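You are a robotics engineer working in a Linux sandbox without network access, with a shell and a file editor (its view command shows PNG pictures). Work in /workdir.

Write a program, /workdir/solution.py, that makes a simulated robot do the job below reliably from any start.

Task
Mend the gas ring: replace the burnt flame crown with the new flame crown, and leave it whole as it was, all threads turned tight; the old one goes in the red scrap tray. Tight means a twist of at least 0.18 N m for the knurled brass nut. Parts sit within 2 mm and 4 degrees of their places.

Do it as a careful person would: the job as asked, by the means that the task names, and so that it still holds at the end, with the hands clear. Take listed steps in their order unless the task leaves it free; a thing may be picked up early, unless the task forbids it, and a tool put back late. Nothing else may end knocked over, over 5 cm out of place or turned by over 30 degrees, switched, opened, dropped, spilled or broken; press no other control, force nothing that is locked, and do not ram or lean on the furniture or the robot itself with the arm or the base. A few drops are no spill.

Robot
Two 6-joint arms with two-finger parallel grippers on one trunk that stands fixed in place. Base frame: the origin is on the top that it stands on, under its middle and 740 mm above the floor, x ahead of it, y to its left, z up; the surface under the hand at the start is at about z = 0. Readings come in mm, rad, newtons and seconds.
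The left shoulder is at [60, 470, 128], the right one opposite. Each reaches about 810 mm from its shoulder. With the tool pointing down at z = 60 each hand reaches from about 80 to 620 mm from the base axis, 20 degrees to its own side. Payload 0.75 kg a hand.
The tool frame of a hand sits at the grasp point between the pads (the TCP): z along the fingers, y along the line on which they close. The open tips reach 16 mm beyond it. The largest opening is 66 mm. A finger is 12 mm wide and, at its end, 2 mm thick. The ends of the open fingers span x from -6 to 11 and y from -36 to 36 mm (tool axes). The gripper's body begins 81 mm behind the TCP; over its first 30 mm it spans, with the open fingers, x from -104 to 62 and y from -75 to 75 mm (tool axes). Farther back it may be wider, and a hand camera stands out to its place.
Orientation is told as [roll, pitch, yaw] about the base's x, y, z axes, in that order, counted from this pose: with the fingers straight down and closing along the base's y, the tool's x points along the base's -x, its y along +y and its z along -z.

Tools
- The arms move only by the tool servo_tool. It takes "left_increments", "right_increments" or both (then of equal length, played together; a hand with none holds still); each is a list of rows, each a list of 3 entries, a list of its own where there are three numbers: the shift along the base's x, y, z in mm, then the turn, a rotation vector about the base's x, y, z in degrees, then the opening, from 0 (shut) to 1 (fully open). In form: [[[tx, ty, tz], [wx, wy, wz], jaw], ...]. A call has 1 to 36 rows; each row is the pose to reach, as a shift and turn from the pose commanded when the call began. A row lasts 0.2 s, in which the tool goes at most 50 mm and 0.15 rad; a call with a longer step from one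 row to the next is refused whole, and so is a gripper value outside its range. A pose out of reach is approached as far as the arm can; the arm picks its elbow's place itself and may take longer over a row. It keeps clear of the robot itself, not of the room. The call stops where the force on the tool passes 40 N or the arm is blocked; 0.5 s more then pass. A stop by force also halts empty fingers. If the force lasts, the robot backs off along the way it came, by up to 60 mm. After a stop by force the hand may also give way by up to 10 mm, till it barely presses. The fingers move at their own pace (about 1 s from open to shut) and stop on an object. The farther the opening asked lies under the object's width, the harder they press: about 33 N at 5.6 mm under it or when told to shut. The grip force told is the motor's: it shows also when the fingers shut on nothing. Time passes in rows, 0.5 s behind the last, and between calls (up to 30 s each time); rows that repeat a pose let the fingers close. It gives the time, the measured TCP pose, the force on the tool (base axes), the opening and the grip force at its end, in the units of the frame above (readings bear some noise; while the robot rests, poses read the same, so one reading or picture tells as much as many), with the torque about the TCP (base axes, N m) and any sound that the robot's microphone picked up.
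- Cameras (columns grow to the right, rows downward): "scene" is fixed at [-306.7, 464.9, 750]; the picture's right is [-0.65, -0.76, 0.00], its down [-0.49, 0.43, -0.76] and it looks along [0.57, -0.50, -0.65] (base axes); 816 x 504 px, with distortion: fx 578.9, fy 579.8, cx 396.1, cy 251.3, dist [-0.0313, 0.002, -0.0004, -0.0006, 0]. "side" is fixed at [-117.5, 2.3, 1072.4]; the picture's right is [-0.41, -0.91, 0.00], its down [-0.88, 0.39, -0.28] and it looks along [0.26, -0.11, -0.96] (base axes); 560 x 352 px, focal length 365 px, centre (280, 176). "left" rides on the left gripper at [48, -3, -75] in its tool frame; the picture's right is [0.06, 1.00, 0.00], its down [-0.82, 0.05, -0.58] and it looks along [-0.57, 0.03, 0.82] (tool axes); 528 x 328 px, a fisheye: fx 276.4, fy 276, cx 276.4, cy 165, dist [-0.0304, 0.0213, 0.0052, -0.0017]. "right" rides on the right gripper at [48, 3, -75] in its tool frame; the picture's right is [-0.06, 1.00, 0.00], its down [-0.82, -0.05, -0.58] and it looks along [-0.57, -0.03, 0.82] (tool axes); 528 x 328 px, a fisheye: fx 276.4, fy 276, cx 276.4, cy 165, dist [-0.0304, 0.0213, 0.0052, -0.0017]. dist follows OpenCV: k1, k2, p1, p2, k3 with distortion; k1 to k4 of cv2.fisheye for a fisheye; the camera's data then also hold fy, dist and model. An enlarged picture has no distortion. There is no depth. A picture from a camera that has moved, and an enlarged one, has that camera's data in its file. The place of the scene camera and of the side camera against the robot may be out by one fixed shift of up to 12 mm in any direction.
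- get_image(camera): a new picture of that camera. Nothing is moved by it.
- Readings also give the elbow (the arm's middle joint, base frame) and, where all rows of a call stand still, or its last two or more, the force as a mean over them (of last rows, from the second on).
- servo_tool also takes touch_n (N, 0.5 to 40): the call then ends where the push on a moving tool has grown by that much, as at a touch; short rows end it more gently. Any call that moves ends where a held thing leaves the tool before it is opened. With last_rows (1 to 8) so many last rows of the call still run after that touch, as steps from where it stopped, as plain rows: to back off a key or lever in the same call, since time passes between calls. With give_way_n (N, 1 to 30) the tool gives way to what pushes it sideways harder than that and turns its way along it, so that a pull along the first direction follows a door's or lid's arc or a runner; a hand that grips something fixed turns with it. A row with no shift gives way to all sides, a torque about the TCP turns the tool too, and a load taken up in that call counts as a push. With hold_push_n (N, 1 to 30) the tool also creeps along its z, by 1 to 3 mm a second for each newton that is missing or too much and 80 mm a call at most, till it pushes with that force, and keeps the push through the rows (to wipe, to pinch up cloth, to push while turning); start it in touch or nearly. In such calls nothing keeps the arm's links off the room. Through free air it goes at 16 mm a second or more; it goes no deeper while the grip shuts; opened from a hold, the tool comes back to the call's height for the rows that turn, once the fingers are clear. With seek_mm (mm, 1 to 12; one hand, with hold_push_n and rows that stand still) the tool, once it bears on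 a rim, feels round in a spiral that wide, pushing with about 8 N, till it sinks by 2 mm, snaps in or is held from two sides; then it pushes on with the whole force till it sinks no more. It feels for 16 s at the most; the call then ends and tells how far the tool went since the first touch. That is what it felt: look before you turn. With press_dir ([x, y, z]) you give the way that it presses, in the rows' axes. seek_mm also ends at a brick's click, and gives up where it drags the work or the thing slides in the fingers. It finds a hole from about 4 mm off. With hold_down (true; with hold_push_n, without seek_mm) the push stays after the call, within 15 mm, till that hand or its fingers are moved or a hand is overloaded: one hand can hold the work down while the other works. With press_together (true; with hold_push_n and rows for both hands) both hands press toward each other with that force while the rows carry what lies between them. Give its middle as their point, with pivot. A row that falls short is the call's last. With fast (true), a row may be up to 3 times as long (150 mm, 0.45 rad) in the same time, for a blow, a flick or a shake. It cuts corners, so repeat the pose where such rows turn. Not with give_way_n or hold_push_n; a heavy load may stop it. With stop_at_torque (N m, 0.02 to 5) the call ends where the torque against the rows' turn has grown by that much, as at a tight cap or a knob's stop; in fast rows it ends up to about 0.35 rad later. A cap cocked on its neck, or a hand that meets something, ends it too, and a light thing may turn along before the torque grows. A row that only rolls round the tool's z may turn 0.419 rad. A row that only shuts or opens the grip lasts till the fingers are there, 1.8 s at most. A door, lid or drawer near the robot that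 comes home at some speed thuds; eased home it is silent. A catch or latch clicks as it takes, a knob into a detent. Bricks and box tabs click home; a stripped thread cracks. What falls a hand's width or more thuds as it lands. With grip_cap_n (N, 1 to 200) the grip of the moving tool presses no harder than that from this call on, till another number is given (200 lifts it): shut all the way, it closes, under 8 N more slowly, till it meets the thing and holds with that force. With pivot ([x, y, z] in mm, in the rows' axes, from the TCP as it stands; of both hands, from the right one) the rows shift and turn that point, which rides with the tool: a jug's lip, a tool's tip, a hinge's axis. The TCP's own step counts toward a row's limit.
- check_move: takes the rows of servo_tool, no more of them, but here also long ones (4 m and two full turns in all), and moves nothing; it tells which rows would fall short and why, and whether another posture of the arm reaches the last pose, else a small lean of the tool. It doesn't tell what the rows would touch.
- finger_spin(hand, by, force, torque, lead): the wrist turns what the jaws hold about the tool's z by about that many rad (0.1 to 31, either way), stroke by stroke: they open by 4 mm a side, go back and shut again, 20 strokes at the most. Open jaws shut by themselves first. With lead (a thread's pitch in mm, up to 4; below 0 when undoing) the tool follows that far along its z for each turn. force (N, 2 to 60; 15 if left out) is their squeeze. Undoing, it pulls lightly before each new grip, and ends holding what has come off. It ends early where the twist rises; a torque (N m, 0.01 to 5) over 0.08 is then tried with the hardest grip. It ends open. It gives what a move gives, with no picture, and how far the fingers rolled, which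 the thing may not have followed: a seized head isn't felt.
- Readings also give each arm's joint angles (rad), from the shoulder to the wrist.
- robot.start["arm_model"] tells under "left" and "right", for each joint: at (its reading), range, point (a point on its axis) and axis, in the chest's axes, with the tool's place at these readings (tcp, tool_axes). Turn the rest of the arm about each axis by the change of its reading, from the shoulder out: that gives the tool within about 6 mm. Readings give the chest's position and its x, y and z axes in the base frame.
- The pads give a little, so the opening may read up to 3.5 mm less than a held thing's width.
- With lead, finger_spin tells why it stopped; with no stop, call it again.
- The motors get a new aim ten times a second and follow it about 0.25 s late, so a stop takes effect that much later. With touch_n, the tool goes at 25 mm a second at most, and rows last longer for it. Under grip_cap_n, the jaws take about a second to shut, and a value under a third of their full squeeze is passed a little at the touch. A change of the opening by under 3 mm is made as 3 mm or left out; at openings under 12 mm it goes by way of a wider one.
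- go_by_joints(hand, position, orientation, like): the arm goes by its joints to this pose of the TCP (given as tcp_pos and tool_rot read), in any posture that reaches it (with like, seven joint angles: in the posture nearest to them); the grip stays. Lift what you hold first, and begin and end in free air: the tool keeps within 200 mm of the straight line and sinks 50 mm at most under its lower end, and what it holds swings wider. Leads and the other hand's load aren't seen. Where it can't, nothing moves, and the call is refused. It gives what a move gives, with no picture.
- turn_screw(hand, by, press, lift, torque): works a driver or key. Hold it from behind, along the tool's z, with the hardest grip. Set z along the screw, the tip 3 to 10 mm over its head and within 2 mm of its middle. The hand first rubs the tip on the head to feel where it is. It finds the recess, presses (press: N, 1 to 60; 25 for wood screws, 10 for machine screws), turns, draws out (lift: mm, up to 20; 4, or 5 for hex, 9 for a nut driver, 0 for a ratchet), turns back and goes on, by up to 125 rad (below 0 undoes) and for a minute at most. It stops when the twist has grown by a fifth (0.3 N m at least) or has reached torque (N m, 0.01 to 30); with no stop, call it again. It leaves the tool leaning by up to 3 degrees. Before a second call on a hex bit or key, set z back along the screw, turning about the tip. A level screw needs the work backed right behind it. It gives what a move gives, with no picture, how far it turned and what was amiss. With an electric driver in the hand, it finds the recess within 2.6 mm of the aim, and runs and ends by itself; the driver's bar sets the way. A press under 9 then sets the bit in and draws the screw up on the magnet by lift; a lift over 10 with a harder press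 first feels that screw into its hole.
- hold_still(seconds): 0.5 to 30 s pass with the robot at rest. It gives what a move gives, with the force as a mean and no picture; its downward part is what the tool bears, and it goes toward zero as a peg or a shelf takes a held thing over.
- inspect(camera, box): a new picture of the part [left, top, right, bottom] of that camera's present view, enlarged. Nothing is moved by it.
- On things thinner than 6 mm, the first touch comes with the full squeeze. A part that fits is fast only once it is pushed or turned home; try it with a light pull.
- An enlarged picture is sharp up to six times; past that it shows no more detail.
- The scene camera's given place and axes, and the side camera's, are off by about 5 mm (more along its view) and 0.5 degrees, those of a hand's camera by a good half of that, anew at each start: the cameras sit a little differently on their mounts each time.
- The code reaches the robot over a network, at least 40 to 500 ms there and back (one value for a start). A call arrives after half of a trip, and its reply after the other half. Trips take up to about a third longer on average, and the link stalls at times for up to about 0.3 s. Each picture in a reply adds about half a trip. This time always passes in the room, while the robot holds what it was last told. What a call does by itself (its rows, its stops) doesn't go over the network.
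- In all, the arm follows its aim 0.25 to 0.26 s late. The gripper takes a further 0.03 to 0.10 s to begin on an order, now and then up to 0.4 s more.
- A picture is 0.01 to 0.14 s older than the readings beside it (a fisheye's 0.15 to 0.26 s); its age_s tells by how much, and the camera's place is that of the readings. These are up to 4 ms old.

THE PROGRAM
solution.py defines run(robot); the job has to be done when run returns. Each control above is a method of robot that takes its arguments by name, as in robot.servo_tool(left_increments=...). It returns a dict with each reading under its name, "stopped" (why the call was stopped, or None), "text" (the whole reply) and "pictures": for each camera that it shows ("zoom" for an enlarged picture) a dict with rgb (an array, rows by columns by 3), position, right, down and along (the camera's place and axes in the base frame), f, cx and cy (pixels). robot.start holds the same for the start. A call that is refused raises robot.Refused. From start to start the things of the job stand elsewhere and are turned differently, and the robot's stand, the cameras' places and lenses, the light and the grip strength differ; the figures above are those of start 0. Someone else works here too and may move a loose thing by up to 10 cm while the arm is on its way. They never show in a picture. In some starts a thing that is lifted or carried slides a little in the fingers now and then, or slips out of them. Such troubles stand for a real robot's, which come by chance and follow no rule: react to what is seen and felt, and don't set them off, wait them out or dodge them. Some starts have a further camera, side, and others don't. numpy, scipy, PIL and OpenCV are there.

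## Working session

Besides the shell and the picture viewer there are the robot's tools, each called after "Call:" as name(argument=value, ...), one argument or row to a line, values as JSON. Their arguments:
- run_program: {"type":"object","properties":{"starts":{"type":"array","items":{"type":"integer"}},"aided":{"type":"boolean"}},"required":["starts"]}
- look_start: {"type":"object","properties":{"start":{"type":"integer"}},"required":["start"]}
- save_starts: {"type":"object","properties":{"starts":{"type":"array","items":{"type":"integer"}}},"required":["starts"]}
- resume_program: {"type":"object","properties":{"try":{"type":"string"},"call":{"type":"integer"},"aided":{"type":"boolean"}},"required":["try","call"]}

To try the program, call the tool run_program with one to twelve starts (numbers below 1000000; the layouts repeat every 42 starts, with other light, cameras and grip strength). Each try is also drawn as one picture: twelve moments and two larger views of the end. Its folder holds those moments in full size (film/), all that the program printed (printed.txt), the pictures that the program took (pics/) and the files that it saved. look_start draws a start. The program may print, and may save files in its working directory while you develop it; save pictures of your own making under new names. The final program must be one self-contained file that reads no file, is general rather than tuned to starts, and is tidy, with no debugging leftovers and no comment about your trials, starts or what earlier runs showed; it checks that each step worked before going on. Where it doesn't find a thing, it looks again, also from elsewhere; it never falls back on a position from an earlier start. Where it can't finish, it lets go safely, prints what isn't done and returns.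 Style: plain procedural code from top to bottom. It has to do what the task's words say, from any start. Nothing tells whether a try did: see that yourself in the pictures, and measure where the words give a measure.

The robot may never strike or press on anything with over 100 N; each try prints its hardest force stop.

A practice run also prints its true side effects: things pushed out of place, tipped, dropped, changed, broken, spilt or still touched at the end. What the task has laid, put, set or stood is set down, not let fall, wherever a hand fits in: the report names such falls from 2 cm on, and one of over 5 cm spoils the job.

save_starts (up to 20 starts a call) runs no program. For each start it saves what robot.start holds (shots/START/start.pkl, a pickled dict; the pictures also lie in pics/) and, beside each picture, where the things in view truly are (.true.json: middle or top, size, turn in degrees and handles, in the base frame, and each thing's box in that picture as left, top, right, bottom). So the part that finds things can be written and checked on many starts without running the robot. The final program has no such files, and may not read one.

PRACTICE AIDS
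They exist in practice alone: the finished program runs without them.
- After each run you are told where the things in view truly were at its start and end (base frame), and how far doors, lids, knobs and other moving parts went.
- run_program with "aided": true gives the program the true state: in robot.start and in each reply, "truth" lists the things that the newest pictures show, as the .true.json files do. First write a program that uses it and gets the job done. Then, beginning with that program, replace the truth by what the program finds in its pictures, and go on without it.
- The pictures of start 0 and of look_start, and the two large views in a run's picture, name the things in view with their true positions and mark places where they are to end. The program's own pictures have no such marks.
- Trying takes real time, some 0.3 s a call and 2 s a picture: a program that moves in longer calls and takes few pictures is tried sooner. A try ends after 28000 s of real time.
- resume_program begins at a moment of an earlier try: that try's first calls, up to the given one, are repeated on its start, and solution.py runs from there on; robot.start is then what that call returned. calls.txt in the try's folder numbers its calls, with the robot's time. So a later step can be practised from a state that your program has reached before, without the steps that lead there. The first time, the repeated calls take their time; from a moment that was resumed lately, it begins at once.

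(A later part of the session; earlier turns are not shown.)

View /workdir/dev/m1.png

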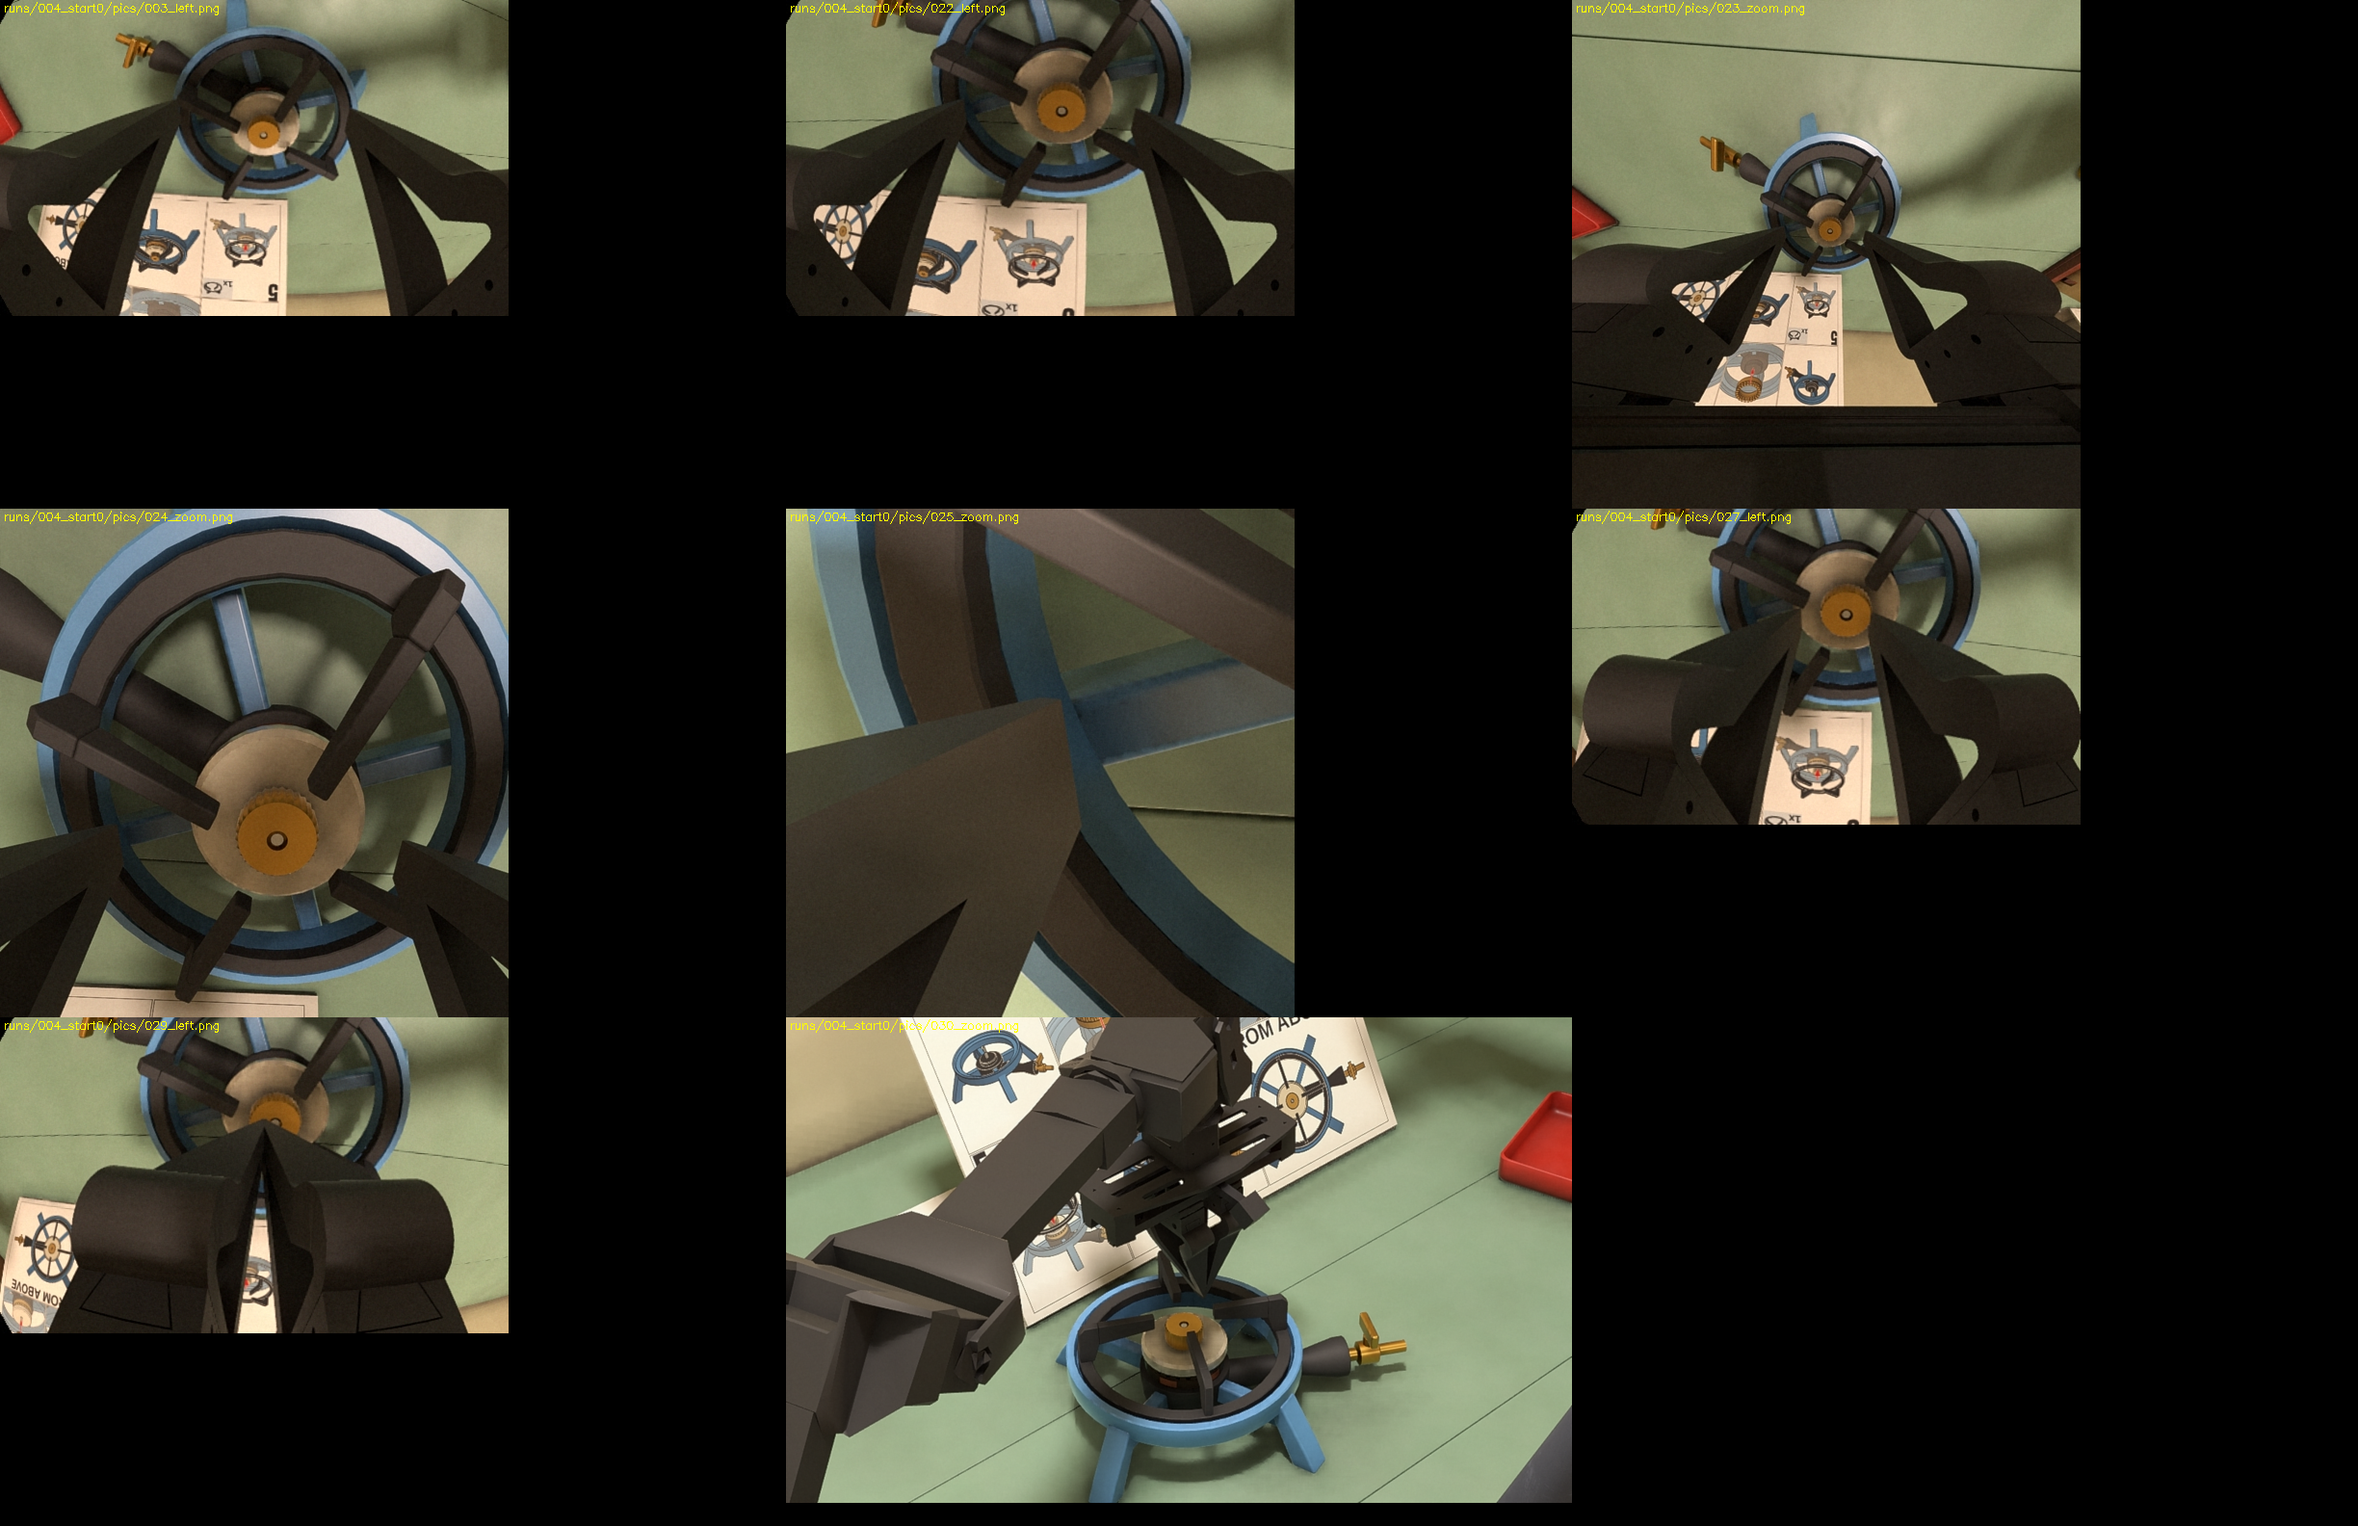

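```bash
cd /workdir; cat > dev/base.py <<'E'
import numpy as np, cv2, pickle
from scipy.spatial.transform import Rotation as Rot
DOWN = np.diag([-1., 1., -1.])
J6 = [0,1,3,4,5,6]
def pose_of(r, h):
    return np.array(r[h+'_tcp_pos']), Rot.from_euler('xyz', r[h+'_tool_rot']).as_matrix() @ DOWN
def fk(m, q):
    R = np.eye(3); t = np.zeros(3)
    for k, j in enumerate(J6):
        a = np.array(m['axis'][j]); a /= np.linalg.norm(a); p = np.array(m['point'][j])
        Q = Rot.from_rotvec(a*(q[k]-m['at'][j])).as_matrix()
        t = t + R@(p - Q@p); R = R@Q
    return R@np.array(m['tcp'])+t+[0,0,128], R@Rot.from_matrix(np.array(m['tool_axes']).T).as_matrix()
def row(p0,R0,p,R,jaw):
    return [[float(x) for x in p-p0],[float(x) for x in np.degrees(Rot.from_matrix(R@R0.T).as_rotvec())],jaw]
def line(robot, r, h, p, R, jaw=1, step=25):
    p0,R0 = pose_of(r,h)
    w = Rot.from_matrix(R@R0.T).as_rotvec(); d = np.array(p)-p0
    n = int(max(np.linalg.norm(d)/step, np.linalg.norm(w)/0.13))+1
    rows=[[[float(x) for x in d*k/n],[float(x) for x in np.degrees(w)*k/n],jaw] for k in range(1,n+1)]
    return robot.servo_tool(**{h+'_increments':rows+[rows[-1]]})
def yawR(y, pitch=0): return Rot.from_euler('xyz',[0,np.radians(pitch),np.radians(y)]).as_matrix()@DOWN
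def truth(r,n): return [t for t in r['truth'] if t['name']==n][0]
def slim(r): return {k:v for k,v in r.items() if k not in ('pictures','text')}
E
cat > dev/exp1.py <<'E'
def run(robot):
    r = robot.start; M = r['arm_model']; log=[]
    c = np.array(truth(r,'knurled brass nut')['centre'])
    r = line(robot, r, 'right', [300,-380,200], yawR(0))
    r = line(robot, r, 'left', c+[0,0,75], yawR(0))
    q0 = {h:np.array(r[h+'_joint angles'])[J6] for h in M}
    seq = list(range(0,31,2))+list(range(28,-31,-2))+list(range(-28,11,2))+[8,6,4,2,0,2,4,6,8,10,12]
    prev = {h:fk(M[h],q0[h]) for h in M}
    for i,s in enumerate(seq):
        kw={}
        for h in M:
            nxt = fk(M[h], q0[h]+s*1e-3*np.array([1,0.7,-0.7,1,1,1]))
            kw[h+'_increments']=[row(*prev[h],*nxt,1)]; prev[h]=nxt
        r = robot.servo_tool(**kw)
        pic = robot.inspect(camera='left', box=[110,0,430,200])['pictures']['zoom'] if i%2==0 else None
        log.append((s,slim(r),pic))
    pickle.dump((M,q0,log),open('log.pkl','wb'))
E
cat dev/base.py dev/exp1.py > solution.py
```

```text
(no output)
```

Call:
run_program(
  starts=[0,6],
  aided=true,
)

```text
start 0: the program ran to its end; ended at 66 s after 118 calls; force stops 0; side effects: none; picture: runs/005_start0/film.png
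truly, at the start (base frame, mm): cast iron gas ring middle [268.0, -57.0, 41.0], turned -117.0 degrees; new flame crown middle [196.0, 329.0, 7.0], turned 173.0 degrees; enamel burner cap middle [287.0, -21.0, 65.0], turned -117.0 degrees; pan support middle [287.0, -21.0, 75.0], turned -117.0 degrees; knurled brass nut middle [287.0, -21.0, 76.0], turned -117.0 degrees; burnt flame crown middle [287.0, -21.0, 53.0], turned -117.0 degrees; scrap top [304.0, -487.0, 4.0], turned -72.0 degrees; leaflet middle [534.0, -191.0, 133.0], turned -88.0 degrees; red scrap tray middle [304.0, -487.0, 13.0], turned -72.0 degrees
truly, at the end (base frame, mm): cast iron gas ring middle [268.0, -57.0, 41.0], turned -117.0 degrees; new flame crown middle [196.0, 329.0, 7.0], turned 173.0 degrees; enamel burner cap middle [287.0, -21.0, 65.0], turned -117.0 degrees; pan support middle [287.0, -21.0, 75.0], turned -117.0 degrees; knurled brass nut middle [287.0, -21.0, 76.0], turned -117.0 degrees; burnt flame crown middle [287.0, -21.0, 53.0], turned -117.0 degrees; scrap top [304.0, -487.0, 4.0], turned -72.0 degrees; red scrap tray middle [304.0, -487.0, 13.0], turned -72.0 degrees; leaflet middle [534.0, -191.0, 133.0], turned -88.0 degrees

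start 6: the program ran to its end; ended at 81 s after 118 calls; force stops 0; side effects: none; picture: runs/005_start6/film.png
truly, at the start (base frame, mm): cast iron gas ring middle [291.0, -23.0, 41.0], turned -93.0 degrees; new flame crown middle [319.0, 269.0, 7.0], turned -146.0 degrees; enamel burner cap middle [293.0, 17.0, 65.0], turned -93.0 degrees; pan support middle [293.0, 17.0, 75.0], turned -93.0 degrees; knurled brass nut middle [293.0, 17.0, 76.0], turned -93.0 degrees; burnt flame crown middle [293.0, 17.0, 53.0], turned -93.0 degrees; scrap top [266.0, -338.0, 4.0], turned -54.0 degrees; red scrap tray middle [266.0, -338.0, 13.0], turned -54.0 degrees; leaflet middle [614.0, 35.0, 133.0], turned -90.0 degrees
truly, at the end (base frame, mm): cast iron gas ring middle [291.0, -23.0, 41.0], turned -93.0 degrees; new flame crown middle [319.0, 269.0, 7.0], turned -146.0 degrees; enamel burner cap middle [293.0, 17.0, 65.0], turned -93.0 degrees; pan support middle [293.0, 17.0, 75.0], turned -93.0 degrees; knurled brass nut middle [293.0, 17.0, 76.0], turned -93.0 degrees; burnt flame crown middle [293.0, 17.0, 53.0], turned -93.0 degrees; scrap top [266.0, -338.0, 4.0], turned -54.0 degrees; red scrap tray middle [266.0, -338.0, 13.0], turned -54.0 degrees; leaflet middle [614.0, 35.0, 133.0], turned -90.0 degrees
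```

```bash
cd /workdir; ls runs/005_start0; df -h . | tail -1; python3 -c "import matplotlib; print(matplotlib.__version__)"; cat > dev/plot.py <<'E'
import numpy as np, cv2
COL=[(200,0,0),(0,0,220),(0,150,0),(160,0,160),(0,140,200),(120,120,0),(0,0,0)]
def panel(series,title='',w=400,h=260,dots=True,lines=True):
    im=np.full((h,w,3),255,np.uint8)
    X=np.concatenate([np.asarray(s[0],float) for s in series]);Y=np.concatenate([np.asarray(s[1],float) for s in series])
    x0,x1,y0,y1=np.nanmin(X),np.nanmax(X)+1e-9,np.nanmin(Y),np.nanmax(Y)+1e-9
    f=lambda x,y:(int(45+(x-x0)/(x1-x0)*(w-55)),int(h-20-(y-y0)/(y1-y0)*(h-40)))
    for v in np.linspace(y0,y1,5):
        cv2.line(im,f(x0,v),f(x1,v),(225,225,225),1); cv2.putText(im,'%.3g'%v,(0,f(x0,v)[1]+4),0,0.35,(0,0,0),1)
    for v in np.linspace(x0,x1,5):
        cv2.line(im,f(v,y0),f(v,y1),(225,225,225),1); cv2.putText(im,'%.3g'%v,(f(v,y0)[0]-15,h-5),0,0.35,(0,0,0),1)
    for k,s in enumerate(series):
        P=[f(x,y) for x,y in zip(*s[:2]) if np.isfinite(y)]
        if lines:
            for a,b in zip(P,P[1:]): cv2.line(im,a,b,COL[k%7],1,cv2.LINE_AA)
        if dots:
            for a in P: cv2.circle(im,a,1,COL[k%7],-1)
    cv2.putText(im,title,(50,13),0,0.42,(0,0,0),1)
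    return im
def grid(ims,cols,path):
    h=max(i.shape[0] for i in ims); w=max(i.shape[1] for i in ims)
    M=np.zeros((((len(ims)+cols-1)//cols)*h,cols*w,3),np.uint8)
    for k,i in enumerate(ims):
        r,c=divmod(k,cols); M[r*h:r*h+i.shape[0],c*w:c*w+i.shape[1]]=i
    cv2.imwrite(path,M)
E
cat > dev/an1.py <<'E'
import sys; sys.path.insert(0,'dev')
from base import *; from plot import *
ims=[]
data=[pickle.load(open(f'runs/005_start{s}/log.pkl','rb')) for s in (0,6)]
for j in range(6):
    S=[]
    for M,q0,log in data:
        for h in M:
            s=np.array([l[0] for l in log])*[1,.7,-.7,1,1,1][j]
            q=np.array([np.array(l[1][h+'_joint angles'])[J6][j] for l in log])
            S.append((s,(q-q0[h][j])*1e3))
    ims.append(panel(S,f'joint {j} mrad',500,380))
grid(ims,3,'dev/m1.png')
for M,q0,log in data:
    for h in M:
        print(h,np.round([fk(M[h],np.array(l[1][h+'_joint angles'])[J6])[0]-l[1][h+'_tcp_pos'] for l in log[::15]],1).tolist())
E
python3 dev/an1.py
```

```text
calls.txt
film
film.png
log.pkl
pics
printed.txt
solution.py
/dev/vda        252G  1.6G   80G   2% /
left [[-0.0, 0.0, 0.0], [-0.3, -0.3, 0.3], [0.5, -0.1, 0.5], [0.4, 0.4, -0.4], [-0.4, -0.0, -0.1], [0.2, 0.2, -0.3]]
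right [[-0.1, -0.0, 0.3], [0.2, 0.4, 0.3], [-0.3, 0.2, 0.4], [-0.3, -0.2, -0.0], [-0.5, 0.0, -0.0], [-0.4, -0.3, -0.2]]
left [[-0.1, 0.0, 0.3], [0.2, 0.1, 0.4], [-0.0, 0.2, -0.3], [-0.2, 0.1, 0.0], [-0.3, -0.3, 0.2], [0.5, 0.3, 0.1]]
right [[0.2, -0.1, -0.3], [-0.3, -0.1, -0.2], [-0.1, -0.1, 0.2], [0.2, -0.2, 0.1], [0.1, 0.1, 0.4], [0.3, -0.2, -0.3]]Traceback (most recent call last):
  File "<string>", line 1, in <module>
    import matplotlib; print(matplotlib.__version__)
    ^^^^^^^^^^^^^^^^^
ModuleNotFoundError: No module named 'matplotlib'
```

View /workdir/dev/m1.png

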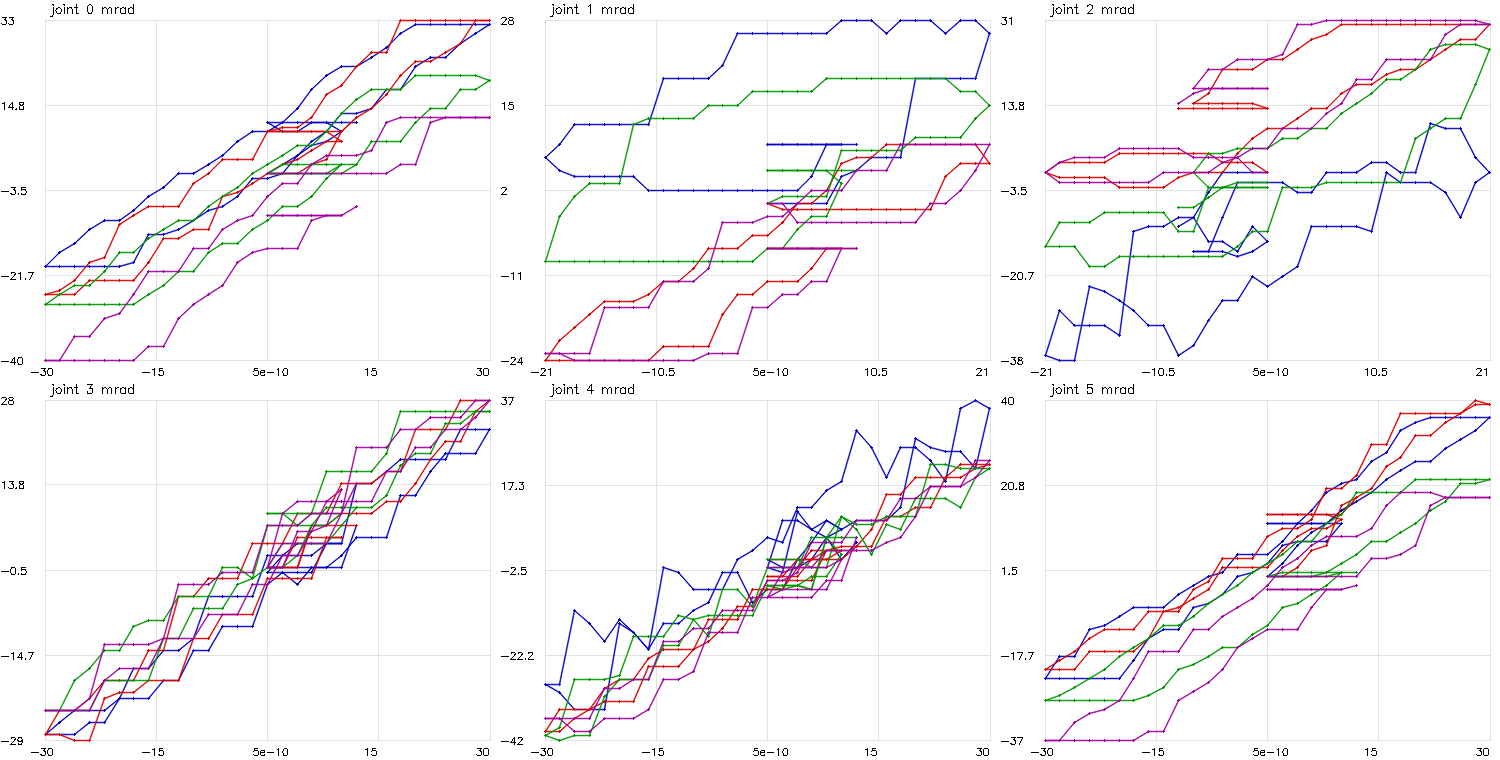

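```bash
cd /workdir; cat > dev/an1.py <<'E'
import sys; sys.path.insert(0,'dev')
from base import *; from plot import *
np.set_printoptions(precision=1,suppress=True,linewidth=200)
M,q0,log=pickle.load(open(f'runs/005_start0/log.pkl','rb'))
h='left'
print(q0)
for s,r,_ in log[:50]:
    p,R=fk(M[h], q0[h]+s*1e-3*np.array([1,0.7,-0.7,1,1,1]))
    q=np.array(r[h+'_joint angles'])[J6]
    print(s,p,np.array(r[h+'_tcp_pos']),((q-q0[h])*1e3).round().astype(int),r[h+'_wrist_force'],r[h+'_moment'])
E
python3 dev/an1.py
```

```text
{'left': array([ 1.1,  0.7,  0.8, -0. ,  1.7,  1.1]), 'right': array([ 0.4, -0.3,  2. ,  0. ,  1.5,  0.3])}
0 [287.4 -15.9 149.6] [287.4 -15.9 149.6] [0 0 0 0 0 0] [-2.8, 7.4, -2.2] [0.07, 0.04, -0.05]
2 [286.  -16.4 149.3] [286.6 -16.7 149.4] [ 2  0  0  0 -2  3] [-0.7, 4.4, -1.2] [0.07, 0.03, -0.04]
4 [284.6 -16.9 148.9] [285.4 -17.5 149.2] [ 4  0  0  0 -2  7] [-1.8, 4.2, -1.3] [0.04, 0.05, -0.04]
6 [283.2 -17.4 148.6] [283.4 -17.8 149.3] [ 7  0  0  0  0 10] [-1.6, 5.0, -1.0] [-0.07, -0.01, -0.04]
8 [281.8 -17.8 148.3] [282.6 -17.5 150.2] [ 9  0 -4  0  5 12] [-3.4, 8.1, -2.2] [-0.03, -0.04, -0.04]
10 [280.4 -18.3 148. ] [280.4 -19.  149.6] [13  4 -9  2  7 15] [-4.4, 8.8, -2.2] [-0.05, -0.05, -0.05]
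12 [279.  -18.8 147.6] [279.7 -19.3 149.2] [13  5 -9  5  9 17] [-1.5, 5.1, -1.1] [0.01, -0.03, -0.06]
14 [277.6 -19.3 147.3] [279.3 -19.6 148.9] [ 14   7 -11   5   9  19] [-3.1, 7.4, -2.0] [0.0, -0.07, -0.04]
16 [276.2 -19.8 147. ] [277.2 -20.5 149. ] [ 18   7 -11   5   9  22] [-2.5, 6.7, -0.8] [-0.02, -0.04, -0.06]
18 [274.8 -20.2 146.7] [275.7 -20.7 149. ] [ 18   7 -12  12  12  24] [-3.0, 7.8, -1.8] [-0.05, -0.09, -0.05]
20 [273.4 -20.7 146.3] [274.  -22.1 148.7] [ 23  19 -33  12  28  26] [-3.0, 7.9, -2.7] [-0.08, -0.01, 0.04]
22 [272.  -21.1 146. ] [272.2 -23.  148.5] [ 25  19 -31  16  26  26] [-1.4, 4.4, -1.6] [-0.01, -0.04, -0.03]
24 [270.6 -21.6 145.7] [271.7 -23.5 148.5] [ 25  19 -31  19  25  29] [1.1, -0.2, 0.7] [0.07, 0.02, -0.06]
26 [269.2 -22.  145.4] [269.9 -24.3 148.3] [ 28  19 -31  19  25  31] [0.1, 2.1, 0.4] [0.0, -0.09, -0.09]
28 [267.8 -22.5 145.1] [269.5 -24.9 147.9] [ 30  19 -28  19  21  33] [2.3, -2.2, 1.9] [0.06, 0.02, -0.06]
30 [266.4 -22.9 144.7] [267.7 -24.1 146.4] [ 32  26 -37  23  35  36] [-2.7, 6.8, -0.7] [-0.02, -0.05, -0.07]
28 [267.8 -22.5 145.1] [267.7 -24.4 146.3] [ 32  28 -38  23  37  36] [-3.3, 8.3, -2.5] [-0.02, -0.04, -0.05]
26 [269.2 -22.  145.4] [267.7 -24.4 146.2] [ 32  28 -38  23  35  36] [0.7, -1.1, 1.8] [0.04, 0.01, 0.01]
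24 [270.6 -21.6 145.7] [269.1 -24.9 142.4] [ 32  26 -23  18  18  36] [3.1, -5.9, 2.0] [-0.01, 0.05, 0.0]
22 [272.  -21.1 146. ] [268.7 -24.1 142.3] [ 32  28 -24  18  23  36] [-2.6, 4.9, -1.7] [-0.05, -0.03, 0.01]
20 [273.4 -20.7 146.3] [268.8 -24.2 142.7] [ 32  28 -26  18  26  35] [-0.6, 2.7, -1.7] [-0.02, 0.05, 0.02]
18 [274.8 -20.2 146.7] [269.7 -23.7 143.1] [ 30  28 -28  18  26  33] [-0.4, 1.1, -0.6] [-0.03, 0.01, 0.02]
16 [276.2 -19.8 147. ] [272.3 -24.9 144.5] [ 27  26 -31  16  19  28] [2.6, -7.0, 2.3] [0.05, 0.04, 0.03]
14 [277.6 -19.3 147.3] [272.8 -23.3 144.3] [ 25  28 -31  14  26  26] [-1.9, 5.1, -2.4] [-0.04, -0.02, 0.01]
12 [279.  -18.8 147.6] [274.2 -22.6 145.5] [ 23  28 -37  14  30  22] [-2.6, 6.0, -2.9] [-0.06, 0.0, 0.05]
10 [280.4 -18.3 148. ] [276.9 -23.7 145.2] [ 23  28 -35   4  18  21] [2.7, -5.7, 1.1] [0.08, 0.04, 0.07]
8 [281.8 -17.8 148.3] [277.6 -23.1 143.8] [ 21  26 -30   4  16  19] [3.2, -8.3, 3.1] [0.05, 0.05, 0.07]
6 [283.2 -17.4 148.6] [279.  -22.4 142.8] [ 18  26 -26   4  12  15] [0.4, -2.4, 0.6] [-0.05, 0.03, 0.04]
4 [284.6 -16.9 148.9] [281.1 -21.7 142.7] [ 14  26 -26   4  12  12] [1.4, -3.6, 0.6] [0.05, 0.04, 0.07]
2 [286.  -16.4 149.3] [282.4 -21.9 141.9] [ 11  26 -21   2   4   8] [4.0, -8.6, 2.4] [0.04, 0.06, 0.07]
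0 [287.4 -15.9 149.6] [283.5 -21.  141.9] [  9  26 -23   2   5   5] [2.7, -4.5, 0.5] [-0.07, -0.02, 0.04]
-2 [288.7 -15.4 149.9] [285.6 -20.6 142. ] [  9  26 -21  -5   2   5] [4.3, -8.6, 1.8] [0.04, 0.04, -0.01]
-4 [290.1 -14.9 150.3] [286.1 -20.2 141.5] [  7  26 -19  -5   0   5] [4.9, -9.1, 1.8] [0.02, 0.03, 0.0]
-6 [291.5 -14.3 150.6] [287.9 -19.5 141.6] [  4  21 -11  -5  -7   1] [3.0, -6.4, 1.0] [0.04, 0.06, 0.03]
-8 [292.9 -13.8 151. ] [288.7 -19.1 142.4] [  2  19 -11  -5  -7   0] [3.5, -8.5, 1.1] [-0.02, 0.03, 0.01]
-10 [294.3 -13.3 151.3] [290.7 -18.  142.6] [  0  19 -11 -12  -7  -2] [2.6, -6.8, -0.1] [0.02, 0.1, 0.02]
-12 [295.7 -12.8 151.6] [291.1 -17.6 142.7] [  0  19 -11 -14  -3  -4] [-0.1, -0.4, -1.4] [-0.05, 0.03, 0.05]
-14 [297.  -12.3 152. ] [292.5 -16.4 143. ] [ -3  19 -12 -14  -2  -7] [-0.6, -0.1, -1.8] [-0.07, -0.02, 0.01]
-16 [298.4 -11.7 152.3] [294.3 -17.3 143.1] [ -5  12   0 -17 -21  -7] [3.3, -9.2, 1.9] [0.04, 0.04, 0.01]
-18 [299.8 -11.2 152.7] [295.8 -16.2 143.2] [ -8  12  -2 -17 -17  -7] [1.1, -2.2, -2.3] [-0.02, -0.01, 0.01]
-20 [301.2 -10.6 153. ] [297.2 -14.9 143.3] [-10  12  -2 -22 -14  -9] [-0.6, 1.0, -2.0] [-0.02, 0.03, 0.06]
-22 [302.5 -10.1 153.3] [298.1 -15.6 143.7] [-10  12  -2 -24 -19 -11] [2.9, -6.0, 0.4] [0.07, 0.05, 0.02]
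-24 [303.9  -9.6 153.7] [298.7 -15.  143.9] [-12  12  -4 -24 -15 -12] [-2.3, 1.5, -2.0] [-0.09, 0.03, 0.03]
-26 [305.3  -9.  154. ] [300.9 -13.8 145.4] [-15  12  -9 -24 -12 -18] [-1.9, 2.9, -2.2] [-0.05, 0.02, 0.08]
-28 [306.7  -8.4 154.4] [302.8 -15.3 145.4] [-17   9  -2 -26 -29 -18] [4.5, -9.6, 1.7] [0.04, 0.06, 0.09]
-30 [308.   -7.9 154.7] [304.2 -14.5 146.3] [-20   7   0 -28 -29 -23] [3.1, -8.5, 2.2] [0.01, 0.03, 0.05]
-28 [306.7  -8.4 154.4] [304.4 -14.1 145.9] [-20   5   3 -28 -31 -23] [4.5, -9.3, 1.9] [0.08, 0.04, 0.04]
-26 [305.3  -9.  154. ] [304.5 -13.9 144.8] [-20   4   9 -28 -35 -23] [4.6, -8.7, 1.3] [0.04, 0.06, -0.02]
-24 [303.9  -9.6 153.7] [304.2 -13.8 144.9] [-20   4   9 -26 -35 -23] [3.7, -7.0, 1.3] [-0.05, -0.03, 0.04]
-22 [302.5 -10.1 153.3] [304.1 -13.6 145. ] [-20   4  10 -26 -35 -23] [4.3, -8.1, 1.4] [-0.01, -0.04, -0.02]
```

```bash
cd /workdir; cat > dev/exp2.py <<'E'
def run(robot):
    np.set_printoptions(precision=2,suppress=True,linewidth=200)
    r = robot.start; M = r['arm_model']; h='left'
    c = np.array(truth(r,'knurled brass nut')['centre'])
    r = line(robot, r, 'right', [300,-380,200], yawR(0))
    r = line(robot, r, 'left', c+[0,0,85], yawR(0))
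    def test(name, rows, n=12, **kw):
        P=[]
        for i in range(n):
            r = robot.servo_tool(left_increments=[[list(map(float,x)),[0,0,0],1] for x in rows], **kw)
            P.append(r['left_tcp_pos']+list(np.degrees(r['left_tool_rot']))+r['left_wrist_force'])
        P=np.array(P); print(name,'mean',P[1:].mean(0),'sd',P[1:].std(0)); print(P[:,:3].T)
    test('zero',[[0,0,0]])
    test('tiny',[[0,0,0.02],[0,0,0]])
    test('0.3',[[0,0,0.3],[0,0,0]])
    test('1',[[0,0,1],[0,0,0]])
    test('updown',[[0,0,15],[0,0,15],[0,0,0]])
    test('updown hold',[[0,0,15],[0,0,15],[0,0,0],[0,0,0],[0,0,0],[0,0,0]])
    test('updown slow',[[0,0,15],[0,0,15]]+[[0,0,k] for k in range(14,-1,-1)])
    test('downup',[[0,0,-15],[0,0,-15],[0,0,0]])
    test('xup',[[15,0,15],[15,0,15],[0,0,0]])
    test('-xup',[[-15,0,15],[-15,0,15],[0,0,0]])
    d=np.array([0.6,0.2,1])
    test('dither',[d*10*(1-k/16)*(-1)**k for k in range(17) for _ in range(2)])
    test('dither1',[d*14*(1-k/16)*(-1)**k for k in range(17)])
    test('zero',[[0,0,0]]*10)
E
cat dev/base.py dev/exp2.py > solution.py
```

```text
(no output)
```

Call:
run_program(
  starts=[6],
  aided=true,
)

```text
start 6: the program ran to its end; ended at 356 s after 158 calls; force stops 0; side effects: none; picture: runs/006_start6/film.png
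truly, at the start (base frame, mm): cast iron gas ring middle [291.0, -23.0, 41.0], turned -93.0 degrees; new flame crown middle [319.0, 269.0, 7.0], turned -146.0 degrees; enamel burner cap middle [293.0, 17.0, 65.0], turned -93.0 degrees; pan support middle [293.0, 17.0, 75.0], turned -93.0 degrees; knurled brass nut middle [293.0, 17.0, 76.0], turned -93.0 degrees; burnt flame crown middle [293.0, 17.0, 53.0], turned -93.0 degrees; scrap top [266.0, -338.0, 4.0], turned -54.0 degrees; red scrap tray middle [266.0, -338.0, 13.0], turned -54.0 degrees; leaflet middle [614.0, 35.0, 133.0], turned -90.0 degrees
truly, at the end (base frame, mm): cast iron gas ring middle [291.0, -23.0, 41.0], turned -93.0 degrees; new flame crown middle [319.0, 269.0, 7.0], turned -146.0 degrees; enamel burner cap middle [293.0, 17.0, 65.0], turned -93.0 degrees; pan support middle [293.0, 17.0, 75.0], turned -93.0 degrees; knurled brass nut middle [293.0, 17.0, 76.0], turned -93.0 degrees; burnt flame crown middle [293.0, 17.0, 53.0], turned -93.0 degrees; scrap top [266.0, -338.0, 4.0], turned -54.0 degrees; red scrap tray middle [266.0, -338.0, 13.0], turned -54.0 degrees; leaflet middle [614.0, 35.0, 133.0], turned -90.0 degrees
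9.  159.5 160.8 161.9 157.3]]
updown slow mean [293.43  16.83 158.91   0.17  -0.2    0.     1.38  -3.38   1.62] sd [0.2  0.29 1.04 0.07 0.05 0.   0.51 0.85 0.31]
[[293.2 293.2 293.3 293.  293.4 293.6 293.5 293.4 293.6 293.4 293.7 293.6]
 [ 16.8  16.8  16.6  17.4  16.9  16.8  16.5  16.7  16.6  17.   16.5  17.3]
 [160.  158.9 158.7 157.3 160.2 160.3 159.3 158.9 159.  158.3 160.1 157. ]]
downup mean [292.11  19.46 151.75   0.97   0.21   0.    -1.65   3.56  -2.  ] sd [0.33 0.62 1.7  0.18 0.1  0.   0.7  0.83 0.45]
[[291.7 292.2 292.  291.8 292.3 292.3 292.1 292.2 291.2 292.3 292.4 292.4]
 [ 20.3  19.5  19.8  20.2  18.8  18.8  19.9  19.6  20.6  19.4  18.5  19. ]
 [149.7 152.8 150.7 150.2 154.1 153.9 151.1 150.6 148.2 152.2 153.3 152.2]]
xup mean [295.77  17.87 149.33   1.03   0.29  -0.11   3.64  -7.37   1.2 ] sd [0.82 0.97 1.34 0.05 0.   0.   0.55 0.38 0.49]
[[295.9 296.  294.7 294.7 295.1 295.7 297.  296.9 296.9 295.7 295.7 295.1]
 [ 17.9  17.2  18.2  16.4  16.9  16.5  19.1  18.8  19.2  18.4  18.4  17.5]
 [148.7 147.6 147.3 148.3 148.5 149.1 151.  151.3 149.  151.3 149.6 149.6]]
-xup mean [290.89  17.73 162.15   0.16  -0.2    0.1   -1.19   2.01   0.04] sd [0.59 0.65 1.3  0.3  0.14 0.03 1.42 2.5  1.59]
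[[291.1 290.9 290.1 292.1 290.6 290.9 290.7 290.4 291.3 291.1 290.1 291.6]
 [ 18.3  17.7  17.9  17.5  17.3  16.7  17.1  17.2  18.5  18.   19.1  18. ]
 [161.  161.5 160.7 162.4 159.8 163.5 164.6 162.7 162.6 161.4 161.3 163.1]]
dither mean [292.89  18.66 156.01   0.58   0.04   0.    -0.64   1.12  -0.75] sd [0.66 0.83 2.01 0.23 0.14 0.   1.31 2.7  1.37]
[[292.1 294.  292.8 293.2 293.1 293.1 292.  293.6 293.2 292.3 291.6 292.9]
 [ 17.4  17.3  19.2  18.7  19.1  19.1  20.   18.9  19.3  17.1  18.4  18.2]
 [159.4 160.3 156.6 155.2 157.2 154.  152.8 157.3 155.  157.9 155.5 154.3]]
dither1 mean [292.92  18.07 155.72   0.56   0.01   0.    -0.4    0.15  -0.3 ] sd [0.69 1.   1.44 0.19 0.09 0.   1.35 2.61 1.3 ]
[[293.3 292.5 292.9 292.8 292.6 292.5 292.4 292.4 292.4 293.3 294.8 293.5]
 [ 17.9  19.3  16.6  17.3  18.1  18.8  16.8  19.3  17.5  17.2  18.5  19.4]
 [156.1 154.5 158.3 155.4 154.9 153.5 156.5 154.8 156.7 157.8 156.2 154.3]]
zero mean [293.41  18.32 155.66   0.56   0.02   0.     0.02   0.32  -0.31] sd [0.07 0.29 0.4  0.06 0.04 0.   0.42 0.56 0.58]
[[293.5 293.5 293.4 293.4 293.4 293.5 293.5 293.4 293.4 293.4 293.3 293.3]
 [ 19.1  18.9  18.7  18.6  18.4  18.3  18.2  18.2  18.1  18.1  18.   18. ]
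 [154.6 154.9 155.1 155.3 155.4 155.7 155.8 155.9 156.  156.  156.1 156.1]]
```

```bash
cd /workdir; cat runs/006_start6/printed.txt
```

```text
zero mean [291.34  18.11 158.66   0.23  -0.06  -0.02  -2.12   4.89  -1.55] sd [0.05 0.31 0.1  0.06 0.06 0.04 0.62 0.89 0.59]
[[291.3 291.3 291.3 291.3 291.4 291.4 291.4 291.4 291.3 291.3 291.3 291.3]
 [ 18.7  18.6  18.5  18.4  18.3  18.2  18.1  18.   17.9  17.9  17.7  17.6]
 [158.4 158.5 158.5 158.6 158.6 158.7 158.7 158.7 158.8 158.8 158.7 158.7]]
tiny mean [291.26  17.23 158.69   0.17  -0.11  -0.11  -1.44   2.76  -0.53] sd [0.05 0.14 0.03 0.   0.   0.   0.59 0.48 0.69]
[[291.3 291.3 291.3 291.3 291.3 291.3 291.3 291.3 291.2 291.2 291.2 291.2]
 [ 17.5  17.5  17.4  17.3  17.3  17.2  17.2  17.2  17.2  17.1  17.1  17. ]
 [158.7 158.7 158.7 158.7 158.7 158.7 158.7 158.7 158.7 158.7 158.7 158.6]]
0.3 mean [291.52  17.11 158.46   0.27  -0.1   -0.04  -0.92   1.83  -0.19] sd [0.19 0.36 0.1  0.08 0.06 0.06 0.87 1.81 0.77]
[[291.2 291.2 291.2 291.3 291.4 291.7 291.6 291.6 291.7 291.7 291.6 291.7]
 [ 17.   17.   17.1  17.2  17.2  16.4  16.9  16.9  16.8  17.4  17.7  17.6]
 [158.6 158.6 158.6 158.6 158.5 158.5 158.4 158.4 158.3 158.4 158.4 158.4]]
1 mean [292.07  17.52 158.3    0.34  -0.07   0.    -0.26   0.33   0.18] sd [0.14 0.34 0.13 0.11 0.06 0.   1.35 1.69 1.  ]
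[[291.7 291.8 291.8 292.2 292.1 292.1 292.2 292.2 292.1 292.1 292.1 292.1]
 [ 17.6  17.6  17.5  16.9  17.2  17.3  17.3  17.3  17.7  18.   17.9  18. ]
 [158.5 158.5 158.5 158.4 158.3 158.2 158.2 158.1 158.1 158.3 158.3 158.4]]
updown mean [292.44  17.39 158.08   0.31  -0.09   0.     2.05  -3.95   1.31] sd [0.33 0.72 1.83 0.19 0.1  0.   0.69 1.19 0.38]
[[292.5 292.  292.7 293.  292.2 292.8 292.7 292.6 292.5 292.1 292.1 292.1]
 [ 16.8  17.8  16.8  16.1  17.6  16.7  16.8  17.2  17.3  18.3  18.4  18.3]
 [157.2 155.3 158.5 162.7 156.6 158.7 159.7 157.2 157.7 157.  157.4 158.1]]
updown hold mean [292.93  17.14 158.98   0.18  -0.19   0.     1.32  -3.43   1.71] sd [0.34 0.64 1.59 0.2  0.09 0.   1.02 1.4  0.58]
[[292.9 292.8 292.8 292.7 293.  292.9 292.4 292.8 293.  293.2 293.8 292.8]
 [ 17.   17.3  17.6  17.8  17.1  16.8  17.9  17.2  16.8  16.9  15.5  17.6]
 [159.4 157.7 157.7 157.4 159.2 161.  157.3 159.  159.5 160.8 161.9 157.3]]
updown slow mean [293.43  16.83 158.91   0.17  -0.2    0.     1.38  -3.38   1.62] sd [0.2  0.29 1.04 0.07 0.05 0.   0.51 0.85 0.31]
[[293.2 293.2 293.3 293.  293.4 293.6 293.5 293.4 293.6 293.4 293.7 293.6]
 [ 16.8  16.8  16.6  17.4  16.9  16.8  16.5  16.7  16.6  17.   16.5  17.3]
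 [160.  158.9 158.7 157.3 160.2 160.3 159.3 158.9 159.  158.3 160.1 157. ]]
downup mean [292.11  19.46 151.75   0.97   0.21   0.    -1.65   3.56  -2.  ] sd [0.33 0.62 1.7  0.18 0.1  0.   0.7  0.83 0.45]
[[291.7 292.2 292.  291.8 292.3 292.3 292.1 292.2 291.2 292.3 292.4 292.4]
 [ 20.3  19.5  19.8  20.2  18.8  18.8  19.9  19.6  20.6  19.4  18.5  19. ]
 [149.7 152.8 150.7 150.2 154.1 153.9 151.1 150.6 148.2 152.2 153.3 152.2]]
xup mean [295.77  17.87 149.33   1.03   0.29  -0.11   3.64  -7.37   1.2 ] sd [0.82 0.97 1.34 0.05 0.   0.   0.55 0.38 0.49]
[[295.9 296.  294.7 294.7 295.1 295.7 297.  296.9 296.9 295.7 295.7 295.1]
 [ 17.9  17.2  18.2  16.4  16.9  16.5  19.1  18.8  19.2  18.4  18.4  17.5]
 [148.7 147.6 147.3 148.3 148.5 149.1 151.  151.3 149.  151.3 149.6 149.6]]
-xup mean [290.89  17.73 162.15   0.16  -0.2    0.1   -1.19   2.01   0.04] sd [0.59 0.65 1.3  0.3  0.14 0.03 1.42 2.5  1.59]
[[291.1 290.9 290.1 292.1 290.6 290.9 290.7 290.4 291.3 291.1 290.1 291.6]
 [ 18.3  17.7  17.9  17.5  17.3  16.7  17.1  17.2  18.5  18.   19.1  18. ]
 [161.  161.5 160.7 162.4 159.8 163.5 164.6 162.7 162.6 161.4 161.3 163.1]]
dither mean [292.89  18.66 156.01   0.58   0.04   0.    -0.64   1.12  -0.75] sd [0.66 0.83 2.01 0.23 0.14 0.   1.31 2.7  1.37]
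[[292.1 294.  292.8 293.2 293.1 293.1 292.  293.6 293.2 292.3 291.6 292.9]
 [ 17.4  17.3  19.2  18.7  19.1  19.1  20.   18.9  19.3  17.1  18.4  18.2]
 [159.4 160.3 156.6 155.2 157.2 154.  152.8 157.3 155.  157.9 155.5 154.3]]
dither1 mean [292.92  18.07 155.72   0.56   0.01   0.    -0.4    0.15  -0.3 ] sd [0.69 1.   1.44 0.19 0.09 0.   1.35 2.61 1.3 ]
[[293.3 292.5 292.9 292.8 292.6 292.5 292.4 292.4 292.4 293.3 294.8 293.5]
 [ 17.9  19.3  16.6  17.3  18.1  18.8  16.8  19.3  17.5  17.2  18.5  19.4]
 [156.1 154.5 158.3 155.4 154.9 153.5 156.5 154.8 156.7 157.8 156.2 154.3]]
zero mean [293.41  18.32 155.66   0.56   0.02   0.     0.02   0.32  -0.31] sd [0.07 0.29 0.4  0.06 0.04 0.   0.42 0.56 0.58]
[[293.5 293.5 293.4 293.4 293.4 293.5 293.5 293.4 293.4 293.4 293.3 293.3]
 [ 19.1  18.9  18.7  18.6  18.4  18.3  18.2  18.2  18.1  18.1  18.   18. ]
 [154.6 154.9 155.1 155.3 155.4 155.7 155.8 155.9 156.  156.  156.1 156.1]]
```

```bash
cd /workdir; cat > dev/exp3.py <<'E'
def run(robot):
    r = robot.start; log=[]
    c = np.array(truth(r,'knurled brass nut')['centre']); nc=np.array(truth(r,'new flame crown')['centre'])
    def z(tag,cam,x,y,s):
        p = robot.inspect(camera=cam, box=[x-s,max(0,y-1),x+s,y+1])['pictures']['zoom']
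        log.append((tag,slim(r),p)); print(tag,x,y,s,p['f'],p['cx'],p['cy'],p['rgb'].shape)
    def zz(tag,cam,box):
        try:
            p = robot.inspect(camera=cam, box=box)['pictures']['zoom']
            log.append((tag,slim(r),p)); print(tag,box,p['f'],p['cx'],p['cy'],p['rgb'].shape)
        except robot.Refused as e: print(box,e)
    r = line(robot, r, 'right', [300,-200,120], yawR(0))
    zz('rf','right',[160,60,380,180])
    r = line(robot, r, 'left', nc+[0,0,40], yawR(0))
    zz('nc','left',[160,20,380,220])
    zz('nc','left',[200,40,340,180])
    zz('lf','left',[140,80,220,160])
    zz('lf','left',[320,80,400,160])
    zz('t','left',[100,-50,450,250])
    zz('t','left',[100,0,450,20])
    zz('t','left',[100,0,450,200])
    r = line(robot, r, 'left', nc+[0,0,150], yawR(0))
    r = line(robot, r, 'left', c+[0,0,45], yawR(0))
    zz('ring','left',[110,0,430,200])
    zz('ring','left',[200,50,340,190])
    zz('ring','left',[300,0,440,140])
    r = line(robot, r, 'left', c+[0,0,75], yawR(0))
    # other hand looks from the side
    R = Rot.from_euler('z',70,degrees=True).as_matrix()@yawR(0,-55)
    r = line(robot, r, 'right', c+[-45,-130,25], R)
    zz('side','right',[110,0,430,200])
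    zz('side','right',[190,70,350,230])
    zz('side','right',[190,0,350,130])
    r = line(robot, r, 'left', c+[0,0,75], yawR(70))
    zz('side','right',[190,0,350,130])
    r = line(robot, r, 'left', c+[0,0,75], yawR(-20))
    zz('side','right',[190,0,350,130])
    pickle.dump(log,open('log.pkl','wb'))
E
cat dev/base.py dev/exp3.py > solution.py
```

```text
(no output)
```

Call:
run_program(
  starts=[6],
  aided=true,
)

```text
start 6: the program ran to its end; ended at 25 s after 24 calls; force stops 0; side effects: none; picture: runs/007_start6/film.png
truly, at the start (base frame, mm): cast iron gas ring middle [291.0, -23.0, 41.0], turned -93.0 degrees; new flame crown middle [319.0, 269.0, 7.0], turned -146.0 degrees; enamel burner cap middle [293.0, 17.0, 65.0], turned -93.0 degrees; pan support middle [293.0, 17.0, 75.0], turned -93.0 degrees; knurled brass nut middle [293.0, 17.0, 76.0], turned -93.0 degrees; burnt flame crown middle [293.0, 17.0, 53.0], turned -93.0 degrees; scrap top [266.0, -338.0, 4.0], turned -54.0 degrees; red scrap tray middle [266.0, -338.0, 13.0], turned -54.0 degrees; leaflet middle [614.0, 35.0, 133.0], turned -90.0 degrees
truly, at the end (base frame, mm): cast iron gas ring middle [291.0, -23.0, 41.0], turned -93.0 degrees; new flame crown middle [319.0, 269.0, 7.0], turned -146.0 degrees; enamel burner cap middle [293.0, 17.0, 65.0], turned -93.0 degrees; pan support middle [293.0, 17.0, 75.0], turned -93.0 degrees; knurled brass nut middle [293.0, 17.0, 76.0], turned -93.0 degrees; burnt flame crown middle [293.0, 17.0, 53.0], turned -93.0 degrees; scrap top [266.0, -338.0, 4.0], turned -54.0 degrees; red scrap tray middle [266.0, -338.0, 13.0], turned -54.0 degrees; leaflet middle [614.0, 35.0, 133.0], turned -90.0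 degrees
rf [160, 60, 380, 180] 589.2 281.3 373.7 (528, 528, 3)
nc [160, 20, 380, 220] 557.0 281.3 379.1 (528, 528, 3)
nc [200, 40, 340, 180] 938.4 289.1 474.6 (528, 528, 3)
lf [140, 80, 220, 160] 1481.8 835.0 538.0 (528, 528, 3)
lf [320, 80, 400, 160] 1543.5 -246.3 544.6 (528, 528, 3)
[100, -50, 450, 250] -50 is not a number from 0 to 328
t [100, 0, 450, 20] 300.9 266.8 476.8 (528, 528, 3)
t [100, 0, 450, 200] 300.9 266.8 366.2 (528, 528, 3)
ring [110, 0, 430, 200] 339.7 277.8 376.9 (528, 528, 3)
ring [200, 50, 340, 190] 951.2 289.1 437.6 (528, 528, 3)
ring [300, 0, 440, 140] 736.5 -62.4 594.9 (528, 528, 3)
side [110, 0, 430, 200] 339.7 277.8 376.9 (528, 528, 3)
side [190, 70, 350, 230] 843.7 286.4 316.2 (528, 528, 3)
side [190, 0, 350, 130] 763.8 286.5 586.7 (528, 528, 3)
side [190, 0, 350, 130] 763.8 286.5 586.7 (528, 528, 3)
side [190, 0, 350, 130] 763.8 286.5 586.7 (528, 528, 3)
```

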